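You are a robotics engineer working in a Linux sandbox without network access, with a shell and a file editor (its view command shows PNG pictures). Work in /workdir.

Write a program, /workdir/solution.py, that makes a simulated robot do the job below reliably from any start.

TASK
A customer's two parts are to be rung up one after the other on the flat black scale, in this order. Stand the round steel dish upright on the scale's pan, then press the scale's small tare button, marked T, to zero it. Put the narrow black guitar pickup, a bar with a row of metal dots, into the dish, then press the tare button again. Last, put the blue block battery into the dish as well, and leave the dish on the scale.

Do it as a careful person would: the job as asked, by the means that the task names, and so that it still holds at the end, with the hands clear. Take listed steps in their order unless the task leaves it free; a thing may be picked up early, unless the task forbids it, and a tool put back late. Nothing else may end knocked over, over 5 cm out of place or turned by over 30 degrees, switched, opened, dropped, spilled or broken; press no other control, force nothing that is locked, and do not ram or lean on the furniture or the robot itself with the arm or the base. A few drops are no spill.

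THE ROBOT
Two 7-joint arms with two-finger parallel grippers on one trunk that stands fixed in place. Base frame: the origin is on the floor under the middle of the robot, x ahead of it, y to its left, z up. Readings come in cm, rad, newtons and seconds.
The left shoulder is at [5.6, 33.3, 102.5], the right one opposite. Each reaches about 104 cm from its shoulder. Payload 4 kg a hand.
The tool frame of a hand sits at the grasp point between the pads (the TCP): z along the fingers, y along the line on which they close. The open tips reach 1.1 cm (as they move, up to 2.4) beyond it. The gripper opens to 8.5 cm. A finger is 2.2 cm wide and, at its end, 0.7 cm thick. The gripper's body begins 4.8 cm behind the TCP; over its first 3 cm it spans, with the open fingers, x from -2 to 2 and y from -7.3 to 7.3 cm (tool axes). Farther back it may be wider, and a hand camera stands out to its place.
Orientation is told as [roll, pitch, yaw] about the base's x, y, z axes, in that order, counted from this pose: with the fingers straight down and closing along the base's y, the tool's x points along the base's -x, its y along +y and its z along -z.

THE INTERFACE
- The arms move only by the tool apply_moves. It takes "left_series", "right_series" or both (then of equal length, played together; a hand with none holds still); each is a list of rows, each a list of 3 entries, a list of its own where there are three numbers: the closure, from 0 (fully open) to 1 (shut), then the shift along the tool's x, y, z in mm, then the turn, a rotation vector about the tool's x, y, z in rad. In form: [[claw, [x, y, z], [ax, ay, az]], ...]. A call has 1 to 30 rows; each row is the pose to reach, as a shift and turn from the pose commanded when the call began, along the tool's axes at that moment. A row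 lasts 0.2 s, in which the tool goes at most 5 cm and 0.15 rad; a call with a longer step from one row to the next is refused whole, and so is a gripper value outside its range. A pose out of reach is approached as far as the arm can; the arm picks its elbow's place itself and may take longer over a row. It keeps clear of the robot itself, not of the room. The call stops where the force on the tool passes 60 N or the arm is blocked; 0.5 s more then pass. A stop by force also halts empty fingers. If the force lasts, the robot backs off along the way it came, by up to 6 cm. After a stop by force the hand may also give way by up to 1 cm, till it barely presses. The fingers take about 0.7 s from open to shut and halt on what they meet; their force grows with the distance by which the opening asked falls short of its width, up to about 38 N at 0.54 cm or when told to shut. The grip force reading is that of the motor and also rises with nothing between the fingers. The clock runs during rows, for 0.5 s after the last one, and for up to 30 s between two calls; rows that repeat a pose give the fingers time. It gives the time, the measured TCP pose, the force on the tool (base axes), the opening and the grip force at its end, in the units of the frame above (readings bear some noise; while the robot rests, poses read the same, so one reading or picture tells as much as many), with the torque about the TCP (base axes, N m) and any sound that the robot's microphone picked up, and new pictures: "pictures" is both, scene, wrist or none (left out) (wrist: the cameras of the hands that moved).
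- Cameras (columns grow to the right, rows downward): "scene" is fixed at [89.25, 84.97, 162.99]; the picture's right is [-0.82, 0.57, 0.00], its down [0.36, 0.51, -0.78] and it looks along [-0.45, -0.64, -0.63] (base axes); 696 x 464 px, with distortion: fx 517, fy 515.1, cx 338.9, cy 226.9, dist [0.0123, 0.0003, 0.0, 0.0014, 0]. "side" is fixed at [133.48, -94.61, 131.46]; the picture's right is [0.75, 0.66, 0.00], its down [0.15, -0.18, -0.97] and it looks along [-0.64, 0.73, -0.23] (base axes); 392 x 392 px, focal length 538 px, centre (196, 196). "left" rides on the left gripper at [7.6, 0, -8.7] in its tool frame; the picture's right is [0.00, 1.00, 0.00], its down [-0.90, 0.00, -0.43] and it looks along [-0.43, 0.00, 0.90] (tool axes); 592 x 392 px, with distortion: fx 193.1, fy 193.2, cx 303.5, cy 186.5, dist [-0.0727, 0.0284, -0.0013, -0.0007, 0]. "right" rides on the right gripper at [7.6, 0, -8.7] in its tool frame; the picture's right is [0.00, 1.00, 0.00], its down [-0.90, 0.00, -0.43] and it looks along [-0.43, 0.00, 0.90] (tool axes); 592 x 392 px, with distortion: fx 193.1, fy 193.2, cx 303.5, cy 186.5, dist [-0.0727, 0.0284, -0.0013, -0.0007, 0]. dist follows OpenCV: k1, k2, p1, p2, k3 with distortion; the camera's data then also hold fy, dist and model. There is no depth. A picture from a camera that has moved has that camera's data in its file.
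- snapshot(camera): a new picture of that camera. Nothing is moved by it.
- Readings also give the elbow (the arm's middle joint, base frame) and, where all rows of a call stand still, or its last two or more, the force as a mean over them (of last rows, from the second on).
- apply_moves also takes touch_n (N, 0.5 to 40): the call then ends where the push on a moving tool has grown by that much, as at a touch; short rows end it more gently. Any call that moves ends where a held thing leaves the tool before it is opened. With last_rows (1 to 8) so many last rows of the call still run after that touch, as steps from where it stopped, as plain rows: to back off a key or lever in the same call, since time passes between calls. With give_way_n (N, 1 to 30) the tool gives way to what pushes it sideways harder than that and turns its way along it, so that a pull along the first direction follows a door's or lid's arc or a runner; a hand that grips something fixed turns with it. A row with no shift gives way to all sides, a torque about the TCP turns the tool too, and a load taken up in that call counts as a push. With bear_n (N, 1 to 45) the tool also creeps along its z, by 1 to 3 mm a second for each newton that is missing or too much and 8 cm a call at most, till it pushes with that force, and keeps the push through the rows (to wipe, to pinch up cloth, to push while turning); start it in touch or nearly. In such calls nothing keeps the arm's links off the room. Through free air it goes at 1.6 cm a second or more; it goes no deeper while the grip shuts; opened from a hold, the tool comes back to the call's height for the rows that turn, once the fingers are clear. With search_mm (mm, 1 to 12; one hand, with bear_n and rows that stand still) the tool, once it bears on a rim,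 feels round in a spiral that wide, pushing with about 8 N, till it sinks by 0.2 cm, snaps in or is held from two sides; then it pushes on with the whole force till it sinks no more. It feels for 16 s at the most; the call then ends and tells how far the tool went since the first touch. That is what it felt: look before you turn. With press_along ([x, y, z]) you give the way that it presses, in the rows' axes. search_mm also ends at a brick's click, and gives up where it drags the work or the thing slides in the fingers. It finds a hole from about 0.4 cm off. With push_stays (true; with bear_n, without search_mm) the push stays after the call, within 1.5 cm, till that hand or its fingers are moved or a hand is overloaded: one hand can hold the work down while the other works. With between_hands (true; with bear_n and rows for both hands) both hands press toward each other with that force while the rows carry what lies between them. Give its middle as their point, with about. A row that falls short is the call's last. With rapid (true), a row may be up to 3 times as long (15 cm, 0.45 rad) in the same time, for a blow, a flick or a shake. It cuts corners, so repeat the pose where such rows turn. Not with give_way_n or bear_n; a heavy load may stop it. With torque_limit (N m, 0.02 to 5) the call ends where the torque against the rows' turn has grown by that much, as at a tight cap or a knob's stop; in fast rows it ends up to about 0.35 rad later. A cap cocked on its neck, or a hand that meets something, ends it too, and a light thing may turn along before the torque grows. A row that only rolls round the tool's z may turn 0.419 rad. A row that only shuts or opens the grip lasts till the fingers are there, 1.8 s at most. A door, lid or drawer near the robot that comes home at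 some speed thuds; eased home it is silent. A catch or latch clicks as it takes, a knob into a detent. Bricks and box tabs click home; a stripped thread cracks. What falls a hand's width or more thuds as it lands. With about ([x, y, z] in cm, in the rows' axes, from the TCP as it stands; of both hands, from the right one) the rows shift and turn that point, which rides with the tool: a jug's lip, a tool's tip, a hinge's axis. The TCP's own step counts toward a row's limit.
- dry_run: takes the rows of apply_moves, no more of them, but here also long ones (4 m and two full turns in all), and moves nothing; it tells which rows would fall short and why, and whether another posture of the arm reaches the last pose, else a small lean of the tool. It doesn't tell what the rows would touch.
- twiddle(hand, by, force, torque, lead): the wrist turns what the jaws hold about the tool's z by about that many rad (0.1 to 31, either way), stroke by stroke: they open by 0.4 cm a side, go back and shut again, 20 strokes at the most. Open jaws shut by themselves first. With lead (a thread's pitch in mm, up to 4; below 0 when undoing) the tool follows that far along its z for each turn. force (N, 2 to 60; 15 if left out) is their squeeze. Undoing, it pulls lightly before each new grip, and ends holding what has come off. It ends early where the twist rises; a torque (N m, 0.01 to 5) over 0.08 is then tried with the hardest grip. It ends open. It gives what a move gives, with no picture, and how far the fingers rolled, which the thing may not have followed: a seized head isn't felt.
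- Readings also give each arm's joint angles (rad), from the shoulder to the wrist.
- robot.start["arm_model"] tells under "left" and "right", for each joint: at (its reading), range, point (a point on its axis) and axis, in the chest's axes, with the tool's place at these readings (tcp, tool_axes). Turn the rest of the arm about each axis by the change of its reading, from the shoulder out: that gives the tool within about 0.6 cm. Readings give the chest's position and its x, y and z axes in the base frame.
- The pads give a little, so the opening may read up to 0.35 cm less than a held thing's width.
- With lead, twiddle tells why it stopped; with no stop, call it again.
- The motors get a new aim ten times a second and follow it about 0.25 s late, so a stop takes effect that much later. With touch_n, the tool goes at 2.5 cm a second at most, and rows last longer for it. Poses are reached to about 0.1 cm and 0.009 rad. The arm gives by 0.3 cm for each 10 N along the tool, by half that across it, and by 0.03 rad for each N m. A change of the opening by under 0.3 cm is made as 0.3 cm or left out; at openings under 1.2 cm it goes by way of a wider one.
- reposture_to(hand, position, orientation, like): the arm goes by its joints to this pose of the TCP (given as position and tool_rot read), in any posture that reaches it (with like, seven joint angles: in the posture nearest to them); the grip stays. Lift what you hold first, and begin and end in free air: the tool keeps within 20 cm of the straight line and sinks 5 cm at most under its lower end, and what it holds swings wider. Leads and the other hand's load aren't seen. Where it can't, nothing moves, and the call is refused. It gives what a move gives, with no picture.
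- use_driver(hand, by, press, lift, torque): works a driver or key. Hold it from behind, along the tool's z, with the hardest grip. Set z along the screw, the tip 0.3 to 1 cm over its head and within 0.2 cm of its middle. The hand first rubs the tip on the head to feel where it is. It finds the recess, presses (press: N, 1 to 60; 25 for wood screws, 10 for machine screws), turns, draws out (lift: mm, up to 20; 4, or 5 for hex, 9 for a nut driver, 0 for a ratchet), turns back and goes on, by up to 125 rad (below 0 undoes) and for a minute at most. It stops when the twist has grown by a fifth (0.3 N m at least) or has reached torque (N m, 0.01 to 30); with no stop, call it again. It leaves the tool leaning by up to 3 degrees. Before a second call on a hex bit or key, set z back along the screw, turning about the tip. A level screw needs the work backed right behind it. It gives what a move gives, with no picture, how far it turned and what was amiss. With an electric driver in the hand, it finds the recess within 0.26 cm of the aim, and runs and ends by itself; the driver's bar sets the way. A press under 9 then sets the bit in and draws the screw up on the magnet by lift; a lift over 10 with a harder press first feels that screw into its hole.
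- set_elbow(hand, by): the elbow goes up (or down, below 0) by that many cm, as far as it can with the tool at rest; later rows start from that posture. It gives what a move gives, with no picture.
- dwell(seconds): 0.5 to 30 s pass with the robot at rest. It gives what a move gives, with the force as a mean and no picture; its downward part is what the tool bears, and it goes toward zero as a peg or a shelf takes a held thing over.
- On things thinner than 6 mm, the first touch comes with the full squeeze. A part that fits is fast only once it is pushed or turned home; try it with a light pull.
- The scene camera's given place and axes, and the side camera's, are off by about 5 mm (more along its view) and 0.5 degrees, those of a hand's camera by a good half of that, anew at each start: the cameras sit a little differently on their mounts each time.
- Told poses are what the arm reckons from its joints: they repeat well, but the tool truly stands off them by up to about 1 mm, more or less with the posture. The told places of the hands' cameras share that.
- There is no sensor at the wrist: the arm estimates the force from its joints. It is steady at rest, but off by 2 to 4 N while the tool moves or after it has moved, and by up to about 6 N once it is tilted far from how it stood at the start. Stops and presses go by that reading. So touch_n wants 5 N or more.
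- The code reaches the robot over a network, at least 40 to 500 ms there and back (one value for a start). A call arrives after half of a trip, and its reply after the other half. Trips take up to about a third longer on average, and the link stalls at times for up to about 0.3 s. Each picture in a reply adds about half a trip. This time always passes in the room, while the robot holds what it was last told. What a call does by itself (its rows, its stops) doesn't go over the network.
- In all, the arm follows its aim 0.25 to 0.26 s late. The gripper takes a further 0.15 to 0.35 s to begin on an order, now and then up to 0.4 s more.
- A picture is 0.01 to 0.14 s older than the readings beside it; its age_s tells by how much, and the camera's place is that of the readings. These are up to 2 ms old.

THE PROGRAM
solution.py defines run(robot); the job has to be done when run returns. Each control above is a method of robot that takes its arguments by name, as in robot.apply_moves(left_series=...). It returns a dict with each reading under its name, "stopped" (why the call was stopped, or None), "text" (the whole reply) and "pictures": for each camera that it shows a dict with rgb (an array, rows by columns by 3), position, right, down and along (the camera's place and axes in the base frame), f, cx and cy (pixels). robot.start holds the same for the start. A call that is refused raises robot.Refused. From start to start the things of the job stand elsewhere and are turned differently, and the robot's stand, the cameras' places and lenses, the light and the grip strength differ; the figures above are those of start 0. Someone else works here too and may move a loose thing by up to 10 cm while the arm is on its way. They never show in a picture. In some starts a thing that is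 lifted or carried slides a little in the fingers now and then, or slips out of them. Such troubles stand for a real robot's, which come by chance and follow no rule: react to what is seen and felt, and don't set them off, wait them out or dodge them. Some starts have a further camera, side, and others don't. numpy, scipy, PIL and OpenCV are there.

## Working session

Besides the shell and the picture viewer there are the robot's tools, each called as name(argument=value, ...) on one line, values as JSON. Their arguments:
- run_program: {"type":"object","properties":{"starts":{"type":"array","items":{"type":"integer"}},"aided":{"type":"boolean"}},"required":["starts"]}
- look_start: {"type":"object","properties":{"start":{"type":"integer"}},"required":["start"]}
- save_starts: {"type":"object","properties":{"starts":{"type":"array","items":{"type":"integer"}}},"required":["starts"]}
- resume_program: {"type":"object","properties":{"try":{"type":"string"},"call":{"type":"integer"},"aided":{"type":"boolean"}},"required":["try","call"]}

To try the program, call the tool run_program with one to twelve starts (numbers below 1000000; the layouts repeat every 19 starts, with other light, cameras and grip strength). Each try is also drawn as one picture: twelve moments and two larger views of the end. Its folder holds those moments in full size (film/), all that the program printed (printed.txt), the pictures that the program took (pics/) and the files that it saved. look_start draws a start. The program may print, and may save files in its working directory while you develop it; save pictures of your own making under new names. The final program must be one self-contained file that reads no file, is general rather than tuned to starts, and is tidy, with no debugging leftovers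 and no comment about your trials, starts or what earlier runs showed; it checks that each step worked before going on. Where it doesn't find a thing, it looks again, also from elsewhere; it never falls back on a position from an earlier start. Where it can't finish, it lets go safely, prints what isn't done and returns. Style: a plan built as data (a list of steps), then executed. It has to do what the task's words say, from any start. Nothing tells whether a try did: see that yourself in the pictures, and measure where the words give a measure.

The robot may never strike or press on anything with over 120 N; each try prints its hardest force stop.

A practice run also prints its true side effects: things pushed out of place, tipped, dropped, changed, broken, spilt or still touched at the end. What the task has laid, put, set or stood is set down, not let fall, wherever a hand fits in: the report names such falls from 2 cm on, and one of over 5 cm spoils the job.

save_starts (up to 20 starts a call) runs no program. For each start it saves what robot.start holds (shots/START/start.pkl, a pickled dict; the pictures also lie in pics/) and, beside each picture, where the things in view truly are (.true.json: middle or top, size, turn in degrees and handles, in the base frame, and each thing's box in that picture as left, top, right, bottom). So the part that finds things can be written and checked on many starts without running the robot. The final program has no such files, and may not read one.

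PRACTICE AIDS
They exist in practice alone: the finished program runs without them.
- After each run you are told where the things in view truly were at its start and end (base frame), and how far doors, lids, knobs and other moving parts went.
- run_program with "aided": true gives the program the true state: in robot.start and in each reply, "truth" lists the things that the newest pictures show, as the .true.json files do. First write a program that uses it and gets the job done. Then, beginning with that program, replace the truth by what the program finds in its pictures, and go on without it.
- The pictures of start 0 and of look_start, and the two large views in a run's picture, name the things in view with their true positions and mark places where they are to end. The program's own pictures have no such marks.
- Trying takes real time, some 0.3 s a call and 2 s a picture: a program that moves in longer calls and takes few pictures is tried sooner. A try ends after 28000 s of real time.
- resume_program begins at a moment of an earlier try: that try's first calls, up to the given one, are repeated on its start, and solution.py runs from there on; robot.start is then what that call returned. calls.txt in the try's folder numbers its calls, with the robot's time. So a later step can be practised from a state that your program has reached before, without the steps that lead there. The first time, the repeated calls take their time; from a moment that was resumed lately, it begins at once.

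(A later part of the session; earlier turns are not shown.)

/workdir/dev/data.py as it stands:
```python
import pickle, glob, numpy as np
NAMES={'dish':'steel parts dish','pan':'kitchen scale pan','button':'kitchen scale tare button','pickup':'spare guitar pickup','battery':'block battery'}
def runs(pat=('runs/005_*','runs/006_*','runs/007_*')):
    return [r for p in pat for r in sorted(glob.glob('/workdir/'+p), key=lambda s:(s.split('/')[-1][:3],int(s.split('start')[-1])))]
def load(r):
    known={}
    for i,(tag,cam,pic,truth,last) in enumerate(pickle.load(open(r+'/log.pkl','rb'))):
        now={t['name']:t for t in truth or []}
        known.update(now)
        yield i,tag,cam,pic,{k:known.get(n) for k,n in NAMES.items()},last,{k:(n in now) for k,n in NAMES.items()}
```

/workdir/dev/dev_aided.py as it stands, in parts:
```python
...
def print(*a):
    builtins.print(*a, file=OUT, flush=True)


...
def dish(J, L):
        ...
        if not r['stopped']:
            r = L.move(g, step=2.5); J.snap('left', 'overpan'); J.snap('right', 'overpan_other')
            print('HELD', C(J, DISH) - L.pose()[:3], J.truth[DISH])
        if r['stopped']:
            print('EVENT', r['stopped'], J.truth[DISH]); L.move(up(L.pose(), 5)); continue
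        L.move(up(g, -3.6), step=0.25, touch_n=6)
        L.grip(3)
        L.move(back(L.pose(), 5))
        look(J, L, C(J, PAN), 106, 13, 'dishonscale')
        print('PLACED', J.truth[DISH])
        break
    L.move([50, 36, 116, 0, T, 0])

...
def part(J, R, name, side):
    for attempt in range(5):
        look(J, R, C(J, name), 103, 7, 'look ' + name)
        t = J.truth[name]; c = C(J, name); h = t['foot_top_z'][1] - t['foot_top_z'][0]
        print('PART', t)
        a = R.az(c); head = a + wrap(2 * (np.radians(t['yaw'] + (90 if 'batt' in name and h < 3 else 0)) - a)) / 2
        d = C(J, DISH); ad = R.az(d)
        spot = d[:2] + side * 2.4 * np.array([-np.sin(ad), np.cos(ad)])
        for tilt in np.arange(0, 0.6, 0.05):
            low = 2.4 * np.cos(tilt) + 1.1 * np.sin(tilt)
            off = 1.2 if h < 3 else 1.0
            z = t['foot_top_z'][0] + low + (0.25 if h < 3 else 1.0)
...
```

View /workdir/view/a.png

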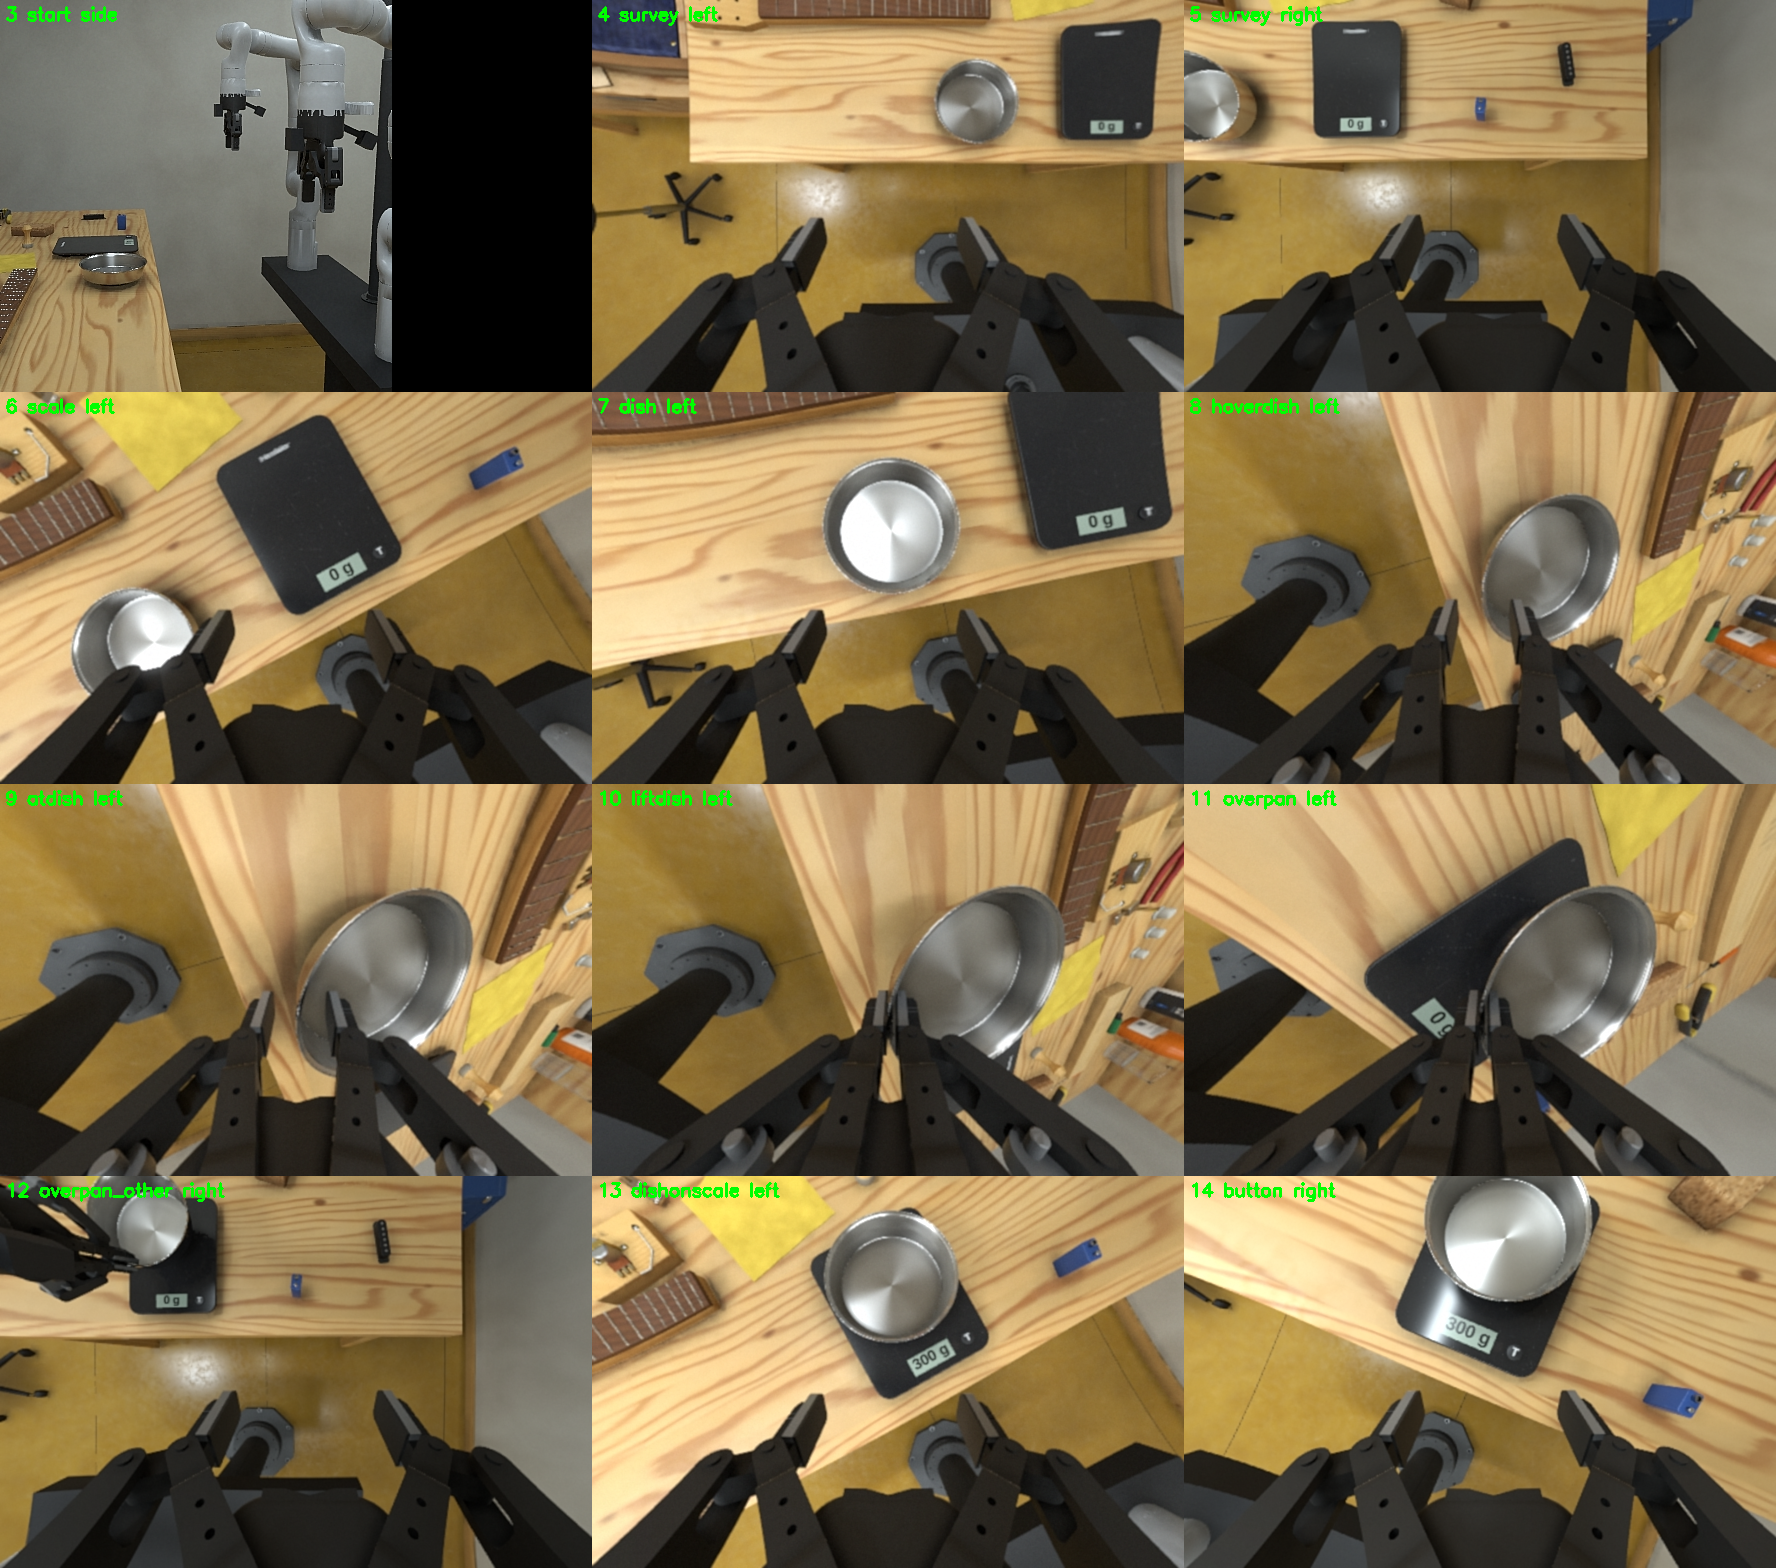

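View /workdir/view/b.png

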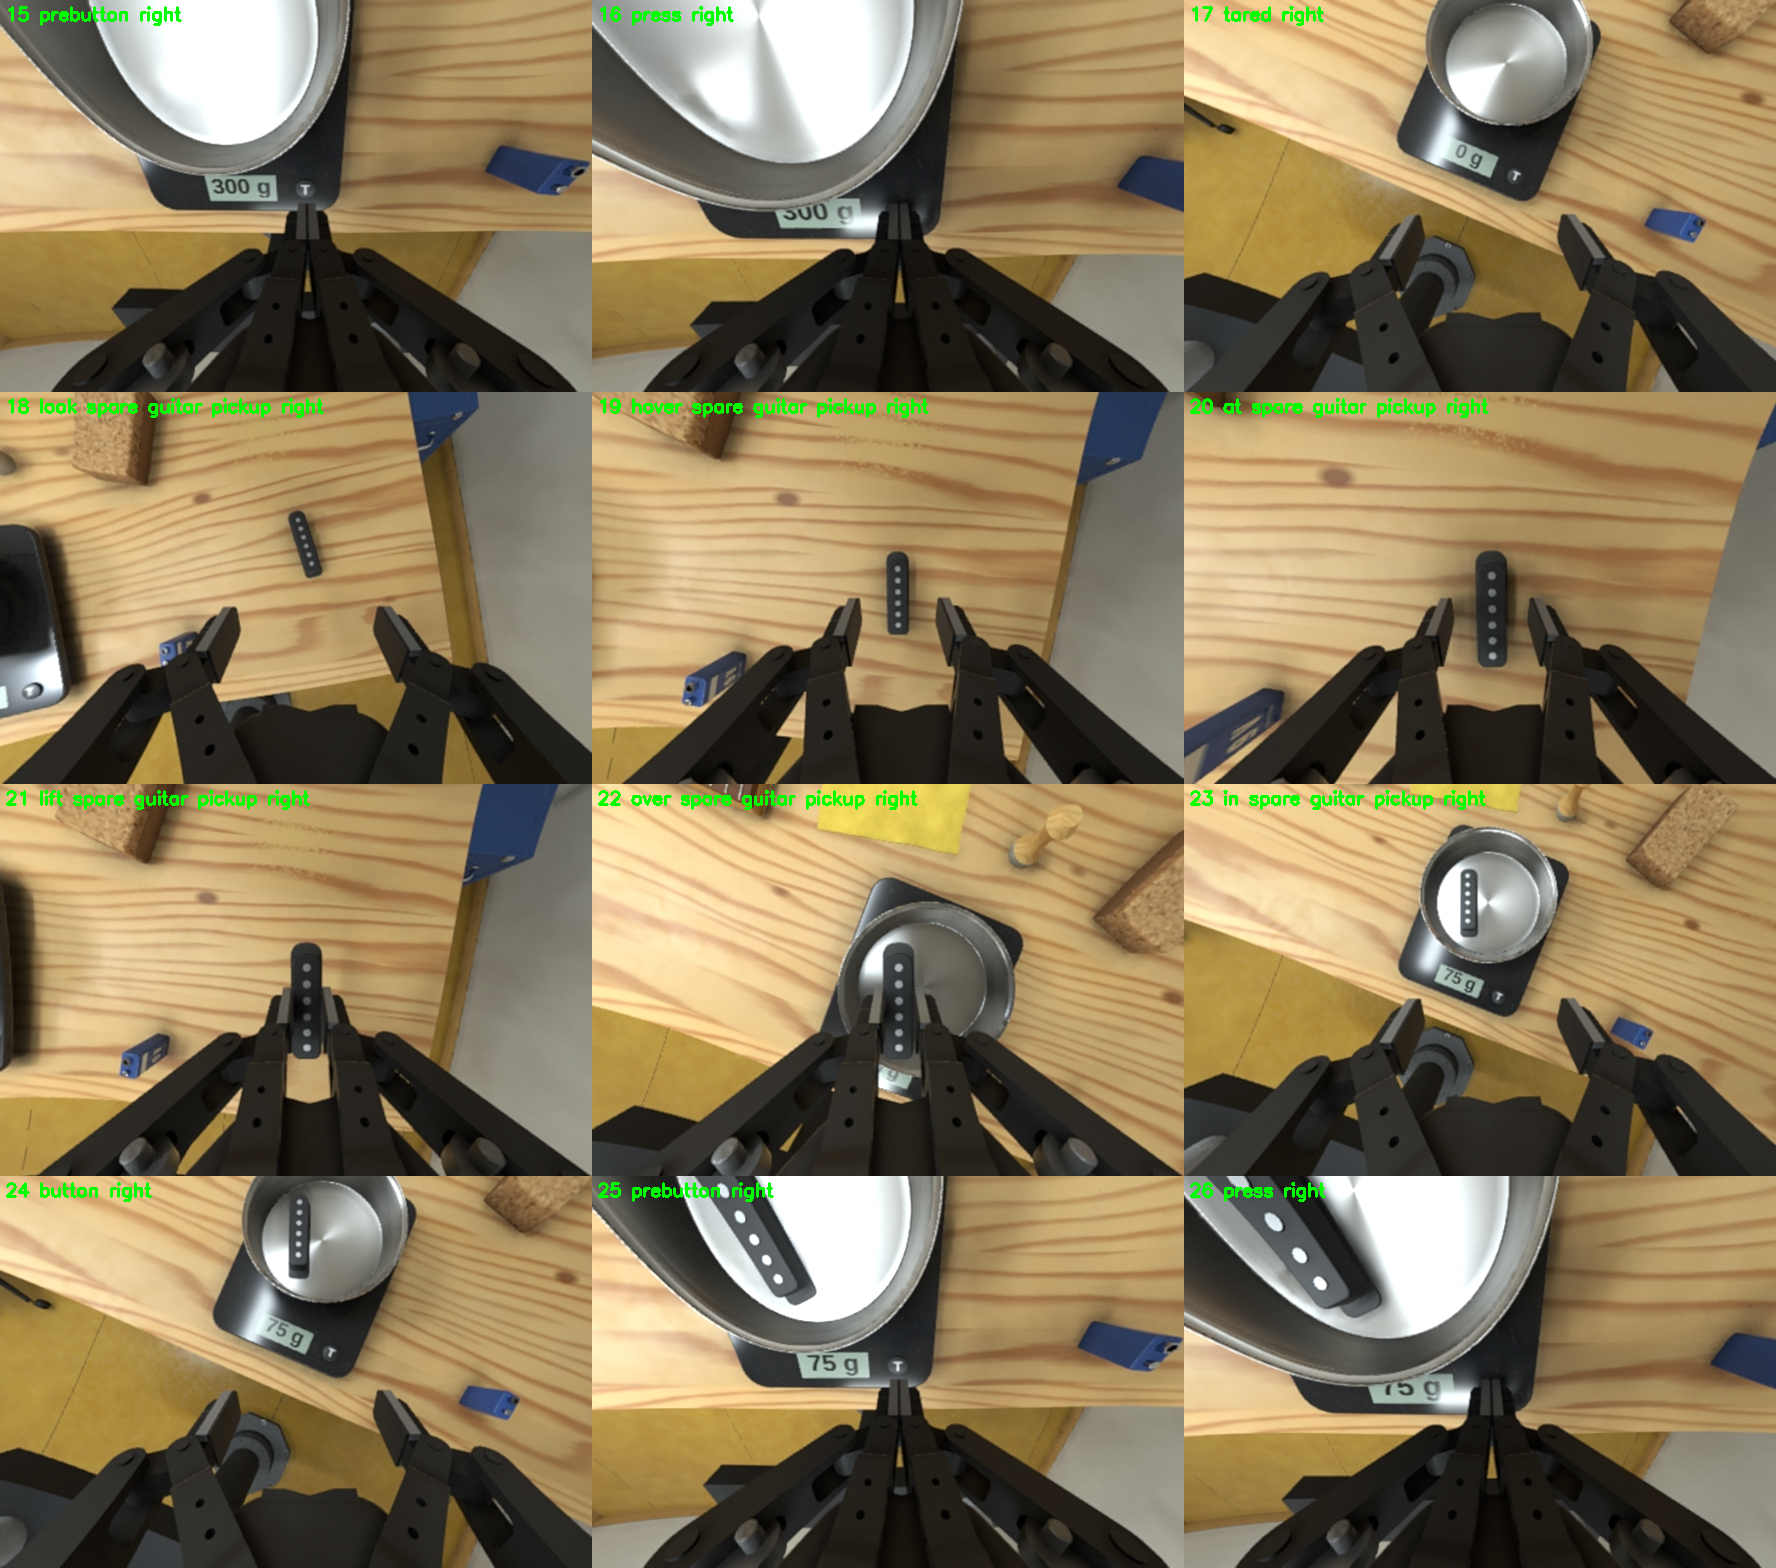

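```bash
cd /workdir && cat > dev/p0.py <<'E'
import cv2
import numpy as np
from scipy.spatial.transform import Rotation as Rot


def unit(angle):
    return np.array([np.cos(angle), np.sin(angle)])


def ramp(value, low, high):
    """0 at low, 1 at high, straight in between."""
    return np.clip((value - low) / (high - low), 0, 1)


def warmth(rgb):
    return np.log((rgb[..., 0] + 12.0) / (rgb[..., 2] + 12.0))


class View:
    """A hand camera's picture with its lens model, its unhidden part and the bench's colour in it."""

    def __init__(self, picture, tcp, axes, opening):
        self.rgb = picture['rgb'].astype(np.float32)
        self.eye = np.array(picture['position'], float)
        self.axes = np.array([picture['right'], picture['down'], picture['along']], float)
        self.focal = np.array([picture['f'], picture.get('fy', picture['f'])])
        self.middle = np.array([picture['cx'], picture['cy']])
        self.lens = picture.get('dist', np.zeros(5))
        clear = np.ones(self.rgb.shape[:2], np.uint8)
        for part in hand_shapes(opening):
            hull = cv2.convexHull(self.project(tcp + part @ axes.T).astype(np.int32))
            cv2.fillConvexPoly(clear, hull, 0)
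        self.clear = cv2.erode(clear, np.ones((9, 9), np.uint8))
        pixels = self.rgb[self.clear > 0]
        wood = pixels[(warmth(pixels) > 0.25) & (warmth(pixels) < 0.95)]
        wood = wood if len(wood) else pixels
        self.wood_warmth = float(np.median(warmth(wood)))
        self.wood_light = float(np.median(wood.mean(axis=1)))

    def project(self, points):
        local = (points - self.eye) @ self.axes.T
        x, y = np.clip(np.moveaxis(local[..., :2] / np.maximum(local[..., 2:], 1e-3), -1, 0), -3, 3)
        k1, k2, p1, p2, k3 = self.lens
        r2 = x * x + y * y
        near = np.minimum(r2, 4.0)
        gain = 1 + near * (k1 + near * (k2 + near * k3))
        bent = [x * gain + 2 * p1 * x * y + p2 * (r2 + 2 * x * x), y * gain + p1 * (r2 + 2 * y * y) + 2 * p2 * x * y]
        return np.stack(bent, -1) * self.focal + self.middle


def hand_shapes(opening):
    """Convex pieces that make up the gripper, as corner points in the tool frame."""
    gap = opening / 2
    tip = finger_tip(opening)
    def piece(half, outline):
        return np.array([[x, y, z] for x in (-half, half) for y, z in outline])
    pad = piece(1.1, [(gap, tip), (gap + 0.7, tip), (gap, tip - 3.8), (gap + 0.9, tip - 3.8)])
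    link = piece(1.7, [(gap + 0.2, tip - 3.8), (gap + 2.8, tip - 3.8), (0.8, -6.5), (7.3, -6.5)])
    palm = piece(3.2, [(-4, -5.5), (4, -5.5), (-4, -8.5), (4, -8.5)])
    return [pad, link, pad * [1, -1, 1], link * [1, -1, 1], palm]


def finger_tip(opening):
    """How far the finger tips stand beyond the TCP."""
    return float(np.interp(opening, [2.2, 3.5, 5.0, 7.0, 8.5], [2.4, 2.3, 2.1, 1.65, 1.1]))
E
cat >> dev/data.py <<'E'
from scipy.spatial.transform import Rotation as Rot
def mkview(P, cam, pic, last):
    R=Rot.from_euler('xyz',last[cam+'_tool_rot']).as_matrix()@np.diag([-1.,1,-1])
    return P.View(pic,np.array(last[cam+'_position']),R,last[cam+'_grip_width'])
def montage(ims,n,path):
    import cv2
    h=max(a.shape[0] for a in ims); w=max(a.shape[1] for a in ims)
    out=[]
    for a in ims:
        if a.ndim==2: a=np.dstack([a]*3)
        b=np.zeros((h,w,3),np.uint8); b[:a.shape[0],:a.shape[1]]=np.clip(a,0,255); out.append(b)
    while len(out)%n: out.append(np.zeros_like(out[0]))
    cv2.imwrite('/workdir/view/'+path,np.vstack([np.hstack(out[k:k+n]) for k in range(0,len(out),n)])[...,::-1])
E
cat > dev/t3.py <<'E'
import sys; sys.path.insert(0,'dev')
from data import *; import p0 as P, cv2
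ims=[]
for r in runs()[3:6]:
  for i,tag,cam,pic,T,last,vis in load(r):
    if tag in('dish','atdish','hover spare guitar pickup','over block battery'):
        v=mkview(P,cam,pic,last); a=(255*(pic['rgb']/255.)**0.7).astype(np.uint8).copy()
        cs,_=cv2.findContours(v.clear,cv2.RETR_LIST,cv2.CHAIN_APPROX_NONE); cv2.drawContours(a,cs,-1,(0,255,0),1)
        ims.append(a[150:]); print(tag,v.wood_warmth,v.wood_light)
montage(ims,3,'a.png')
E
python dev/t3.py
```

```text
dish 0.5306282639503479 162.6666717529297
atdish 0.5748474597930908 134.3333282470703
hover spare guitar pickup 0.5290079712867737 149.3333282470703
over block battery 0.5324648022651672 158.0
dish 0.590732216835022 153.3333282470703
atdish 0.5991182327270508 133.3333282470703
hover spare guitar pickup 0.5349231958389282 102.33333587646484
over block battery 0.5313041806221008 124.33333587646484
dish 0.5139457583427429 142.3333282470703
atdish 0.5573456287384033 102.33333587646484
hover spare guitar pickup 0.616607129573822 113.66666412353516
over block battery 0.5835849642753601 138.3333282470703
```

View /workdir/view/a.png

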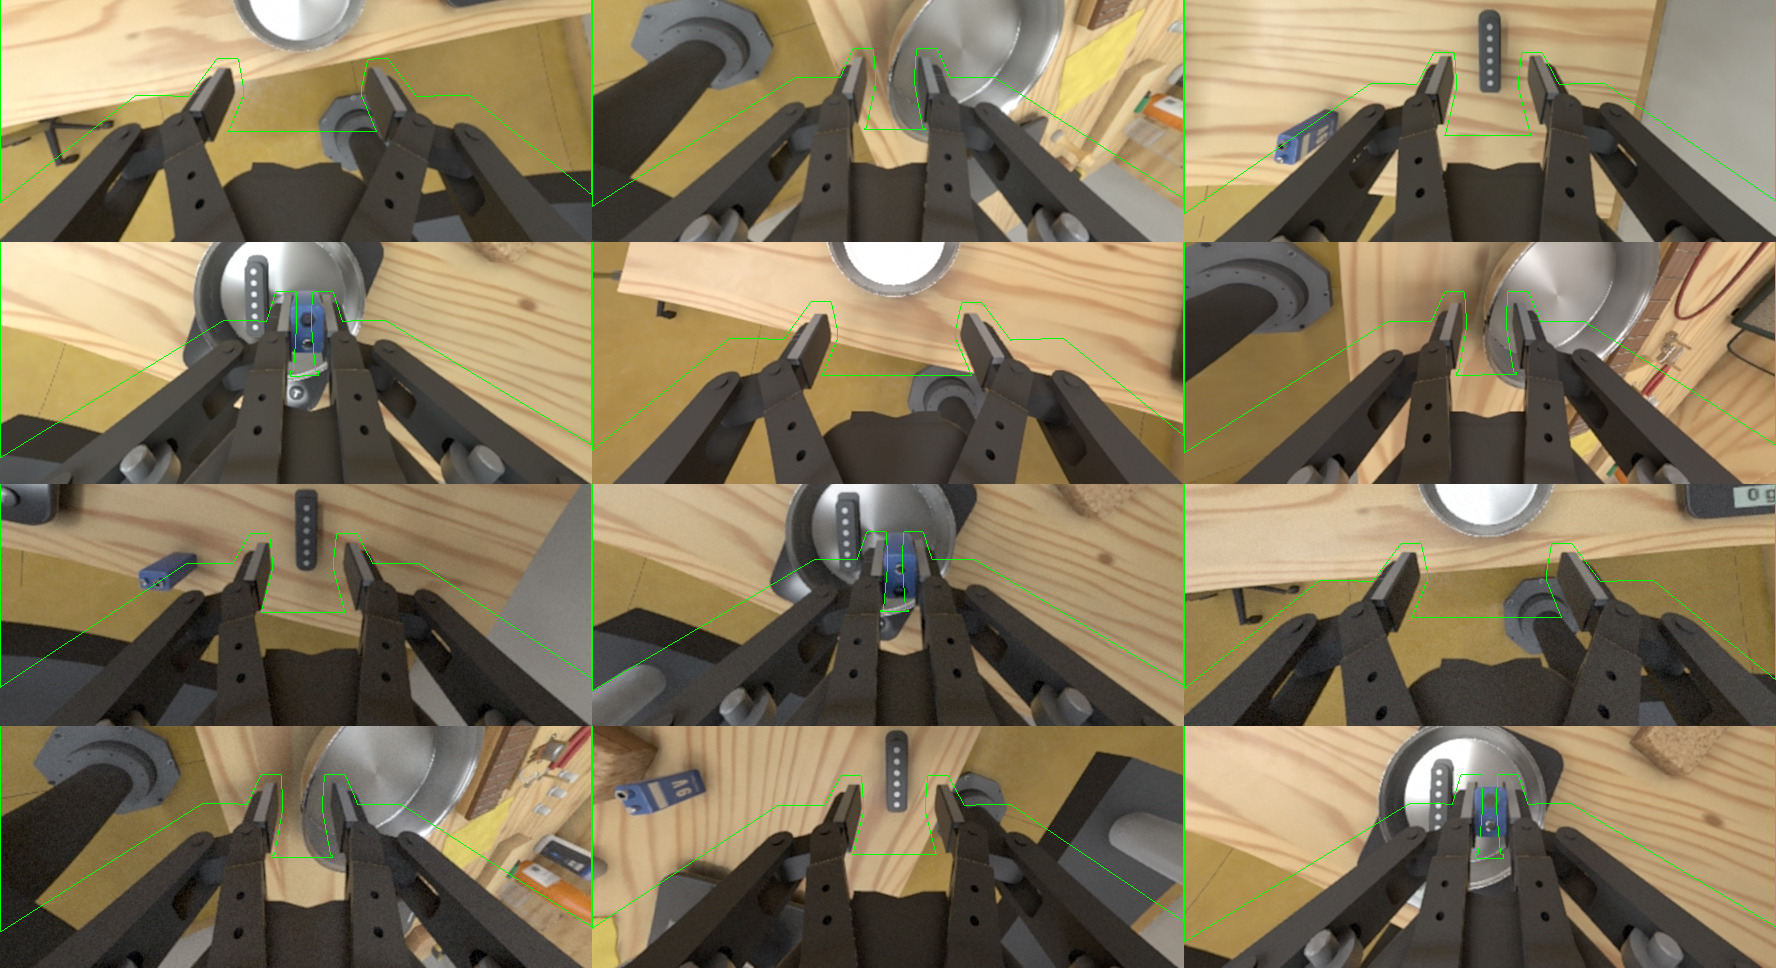

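```bash
cd /workdir && sed -i 's/link = piece(1.7, /link = piece(1.3, /; s/palm = piece(3.2, /palm = piece(2.6, /' dev/p0.py && cat >> dev/p0.py <<'E'


class Overhead:
    """A view redrawn on a level plane with square cells: columns run along x, rows along y."""

    def __init__(self, view, centre, half, z, cell):
        self.eye, self.z, self.cell = view.eye, z, cell
        self.corner = np.array(centre[:2]) - half
        x, y = np.meshgrid(*[np.arange(low, low + 2 * span, cell) for low, span in zip(self.corner, np.ones(2) * half)])
        self.xy = np.dstack([x, y])
        pixels = view.project(np.dstack([x, y, np.full_like(x, z)])).astype(np.float32)
        rgb = cv2.remap(view.rgb, pixels, None, cv2.INTER_LINEAR, borderMode=cv2.BORDER_REPLICATE)
        self.seen = cv2.remap(view.clear, pixels, None, cv2.INTER_NEAREST).astype(np.float32)
        self.light = rgb.mean(axis=2) / view.wood_light
        self.rgb = rgb
        self.cool = view.wood_warmth - warmth(rgb)
        self.grey = ramp(self.cool, 0.15, 0.45)
        self.blue = ramp(self.cool, 0.7, 1.0)

    def cells(self, points):
        """Where points in space appear."""
        rays = points - self.eye
        flat = self.eye[:2] + rays[..., :2] * (self.z - self.eye[2]) / rays[..., 2:]
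        return (flat - self.corner) / self.cell

    def outline(self, points, grow=0.0):
        """The cells that a convex body with these corners hides."""
        hull = cv2.convexHull(np.round(self.cells(points) * 16).astype(np.int32))
        mask = cv2.fillConvexPoly(np.zeros(self.seen.shape, np.uint8), hull, 1, shift=4)
        if grow:
            cv2.polylines(mask, [hull], True, 1, max(1, round(2 * grow / self.cell)), shift=4)
        return mask > 0
E
cat > dev/t4.py <<'E'
import sys; sys.path.insert(0,'dev')
from data import *; import p0 as P, cv2
ims=[]
tag0=sys.argv[1]; cam0=sys.argv[2]
for r in runs()[int(sys.argv[3])::3]:
  for i,tag,cam,pic,T,last,vis in load(r):
    if tag==tag0 and cam==cam0:
        v=mkview(P,cam,pic,last); o=P.Overhead(v,[68,0],np.array([28,62]),91.9,0.3)
        f=lambda a: np.swapaxes(a,0,1)[::-1,::-1]
        ims+= [f(o.rgb*(0.4+0.6*o.seen[...,None])), f(np.dstack([o.grey,o.grey*(1-P.ramp(o.light,0.5,0.9)),o.blue])*255*o.seen[...,None])]
montage(ims,4,'a.png')
E
python dev/t4.py survey left 0 && cp view/a.png view/b.png && python dev/t4.py survey right 1 && python -c "
import cv2,numpy as np
cv2.imwrite('view/a.png',np.vstack([cv2.imread('view/b.png'),cv2.imread('view/a.png')]))"
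```

```text
(no output)
```

View /workdir/view/a.png

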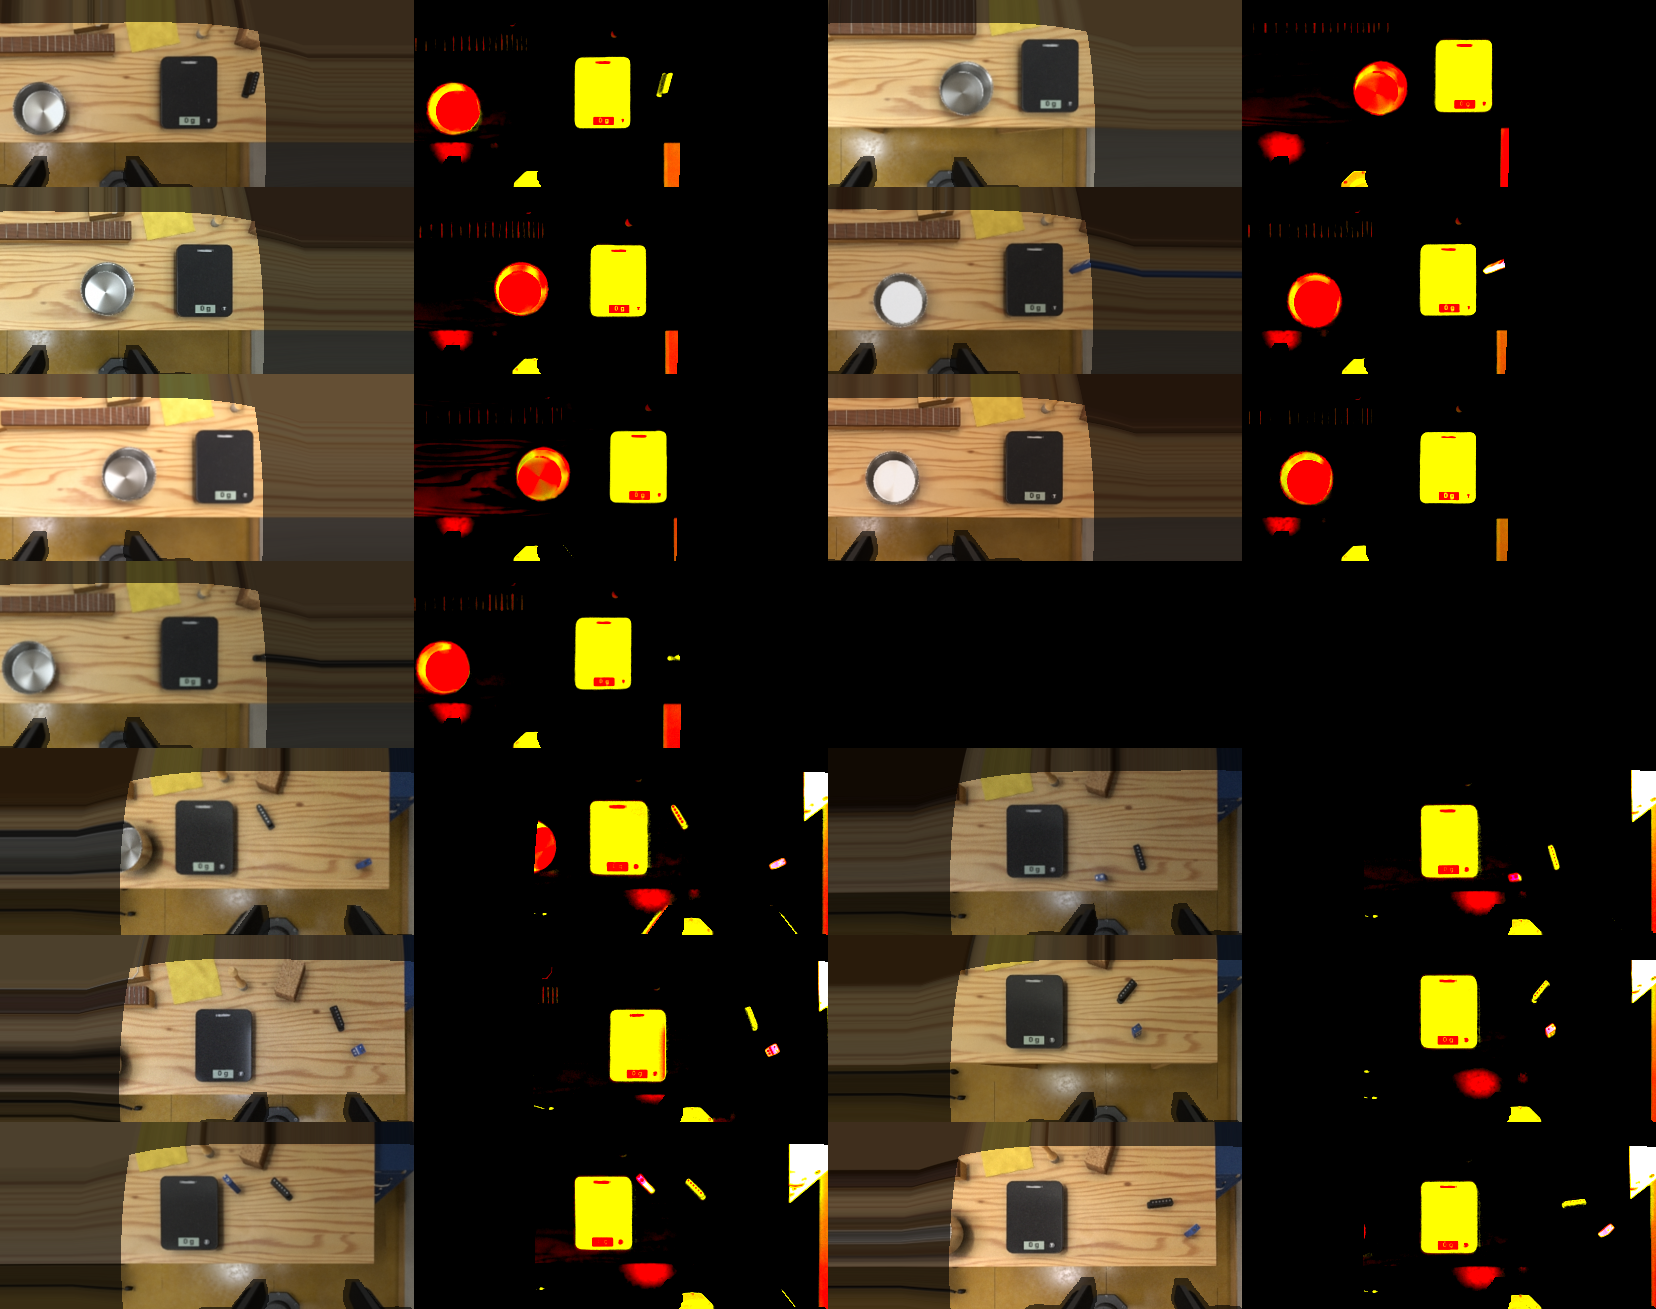

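```bash
cd /workdir && cat > dev/t5.py <<'E'
import sys; sys.path.insert(0,'dev')
from data import *; import p0 as P, cv2
ims=[]
for r in runs()[1:19:2]:
  done=set()
  for i,tag,cam,pic,T,last,vis in load(r):
    if tag in('dish','dishonscale','in block battery') and tag not in done:
        done.add(tag)
        v=mkview(P,cam,pic,last); c=np.array(T['dish']['centre']); o=P.Overhead(v,c,10,T['dish']['foot_top_z'][1],0.07)
        a=o.rgb.astype(np.uint8).copy()
        for rad,z in((7.3,T['dish']['foot_top_z'][1]),(6.4,T['dish']['foot_top_z'][0]+1.35)):
            t=np.linspace(0,6.28,24); p=o.cells(np.c_[c[0]+rad*np.cos(t),c[1]+rad*np.sin(t),z+0*t])
            for q in p: cv2.circle(a,(int(round(q[0])),int(round(q[1]))),1,(255,0,0),-1)
        ims.append(np.swapaxes(a,0,1)[::-1,::-1])
print(T)
montage(ims,6,'a.png')
E
python dev/t5.py
```

```text
{'dish': {'name': 'steel parts dish', 'centre': [64.9, -4.8, 94.0], 'size': [15.0, 14.6, 4.2], 'yaw': -20.0, 'tilt': 0, 'foot_top_z': [91.9, 96.1]}, 'pan': {'name': 'kitchen scale pan', 'top': [64.8, -5.0, 91.9], 'size': [14.6, 14.0], 'yaw': -90.0}, 'button': {'name': 'kitchen scale tare button', 'centre': [54.4, -10.5, 92.0], 'handles': [[54.4, -10.5, 92.2]], 'moves': 'slides', 'axis': [0.0, 0.0, -1.0], 'now': -0.0, 'shut_open': [0.0, 0.2]}, 'pickup': {'name': 'spare guitar pickup', 'centre': [63.9, -2.7, 94.1], 'size': [8.4, 2.2, 1.6], 'yaw': 25.0, 'tilt': 0, 'foot_top_z': [93.3, 94.9]}, 'battery': {'name': 'block battery', 'centre': [66.0, -7.0, 95.7], 'size': [2.6, 1.8, 4.8], 'yaw': 26.0, 'tilt': 0, 'foot_top_z': [93.3, 98.1]}}
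```

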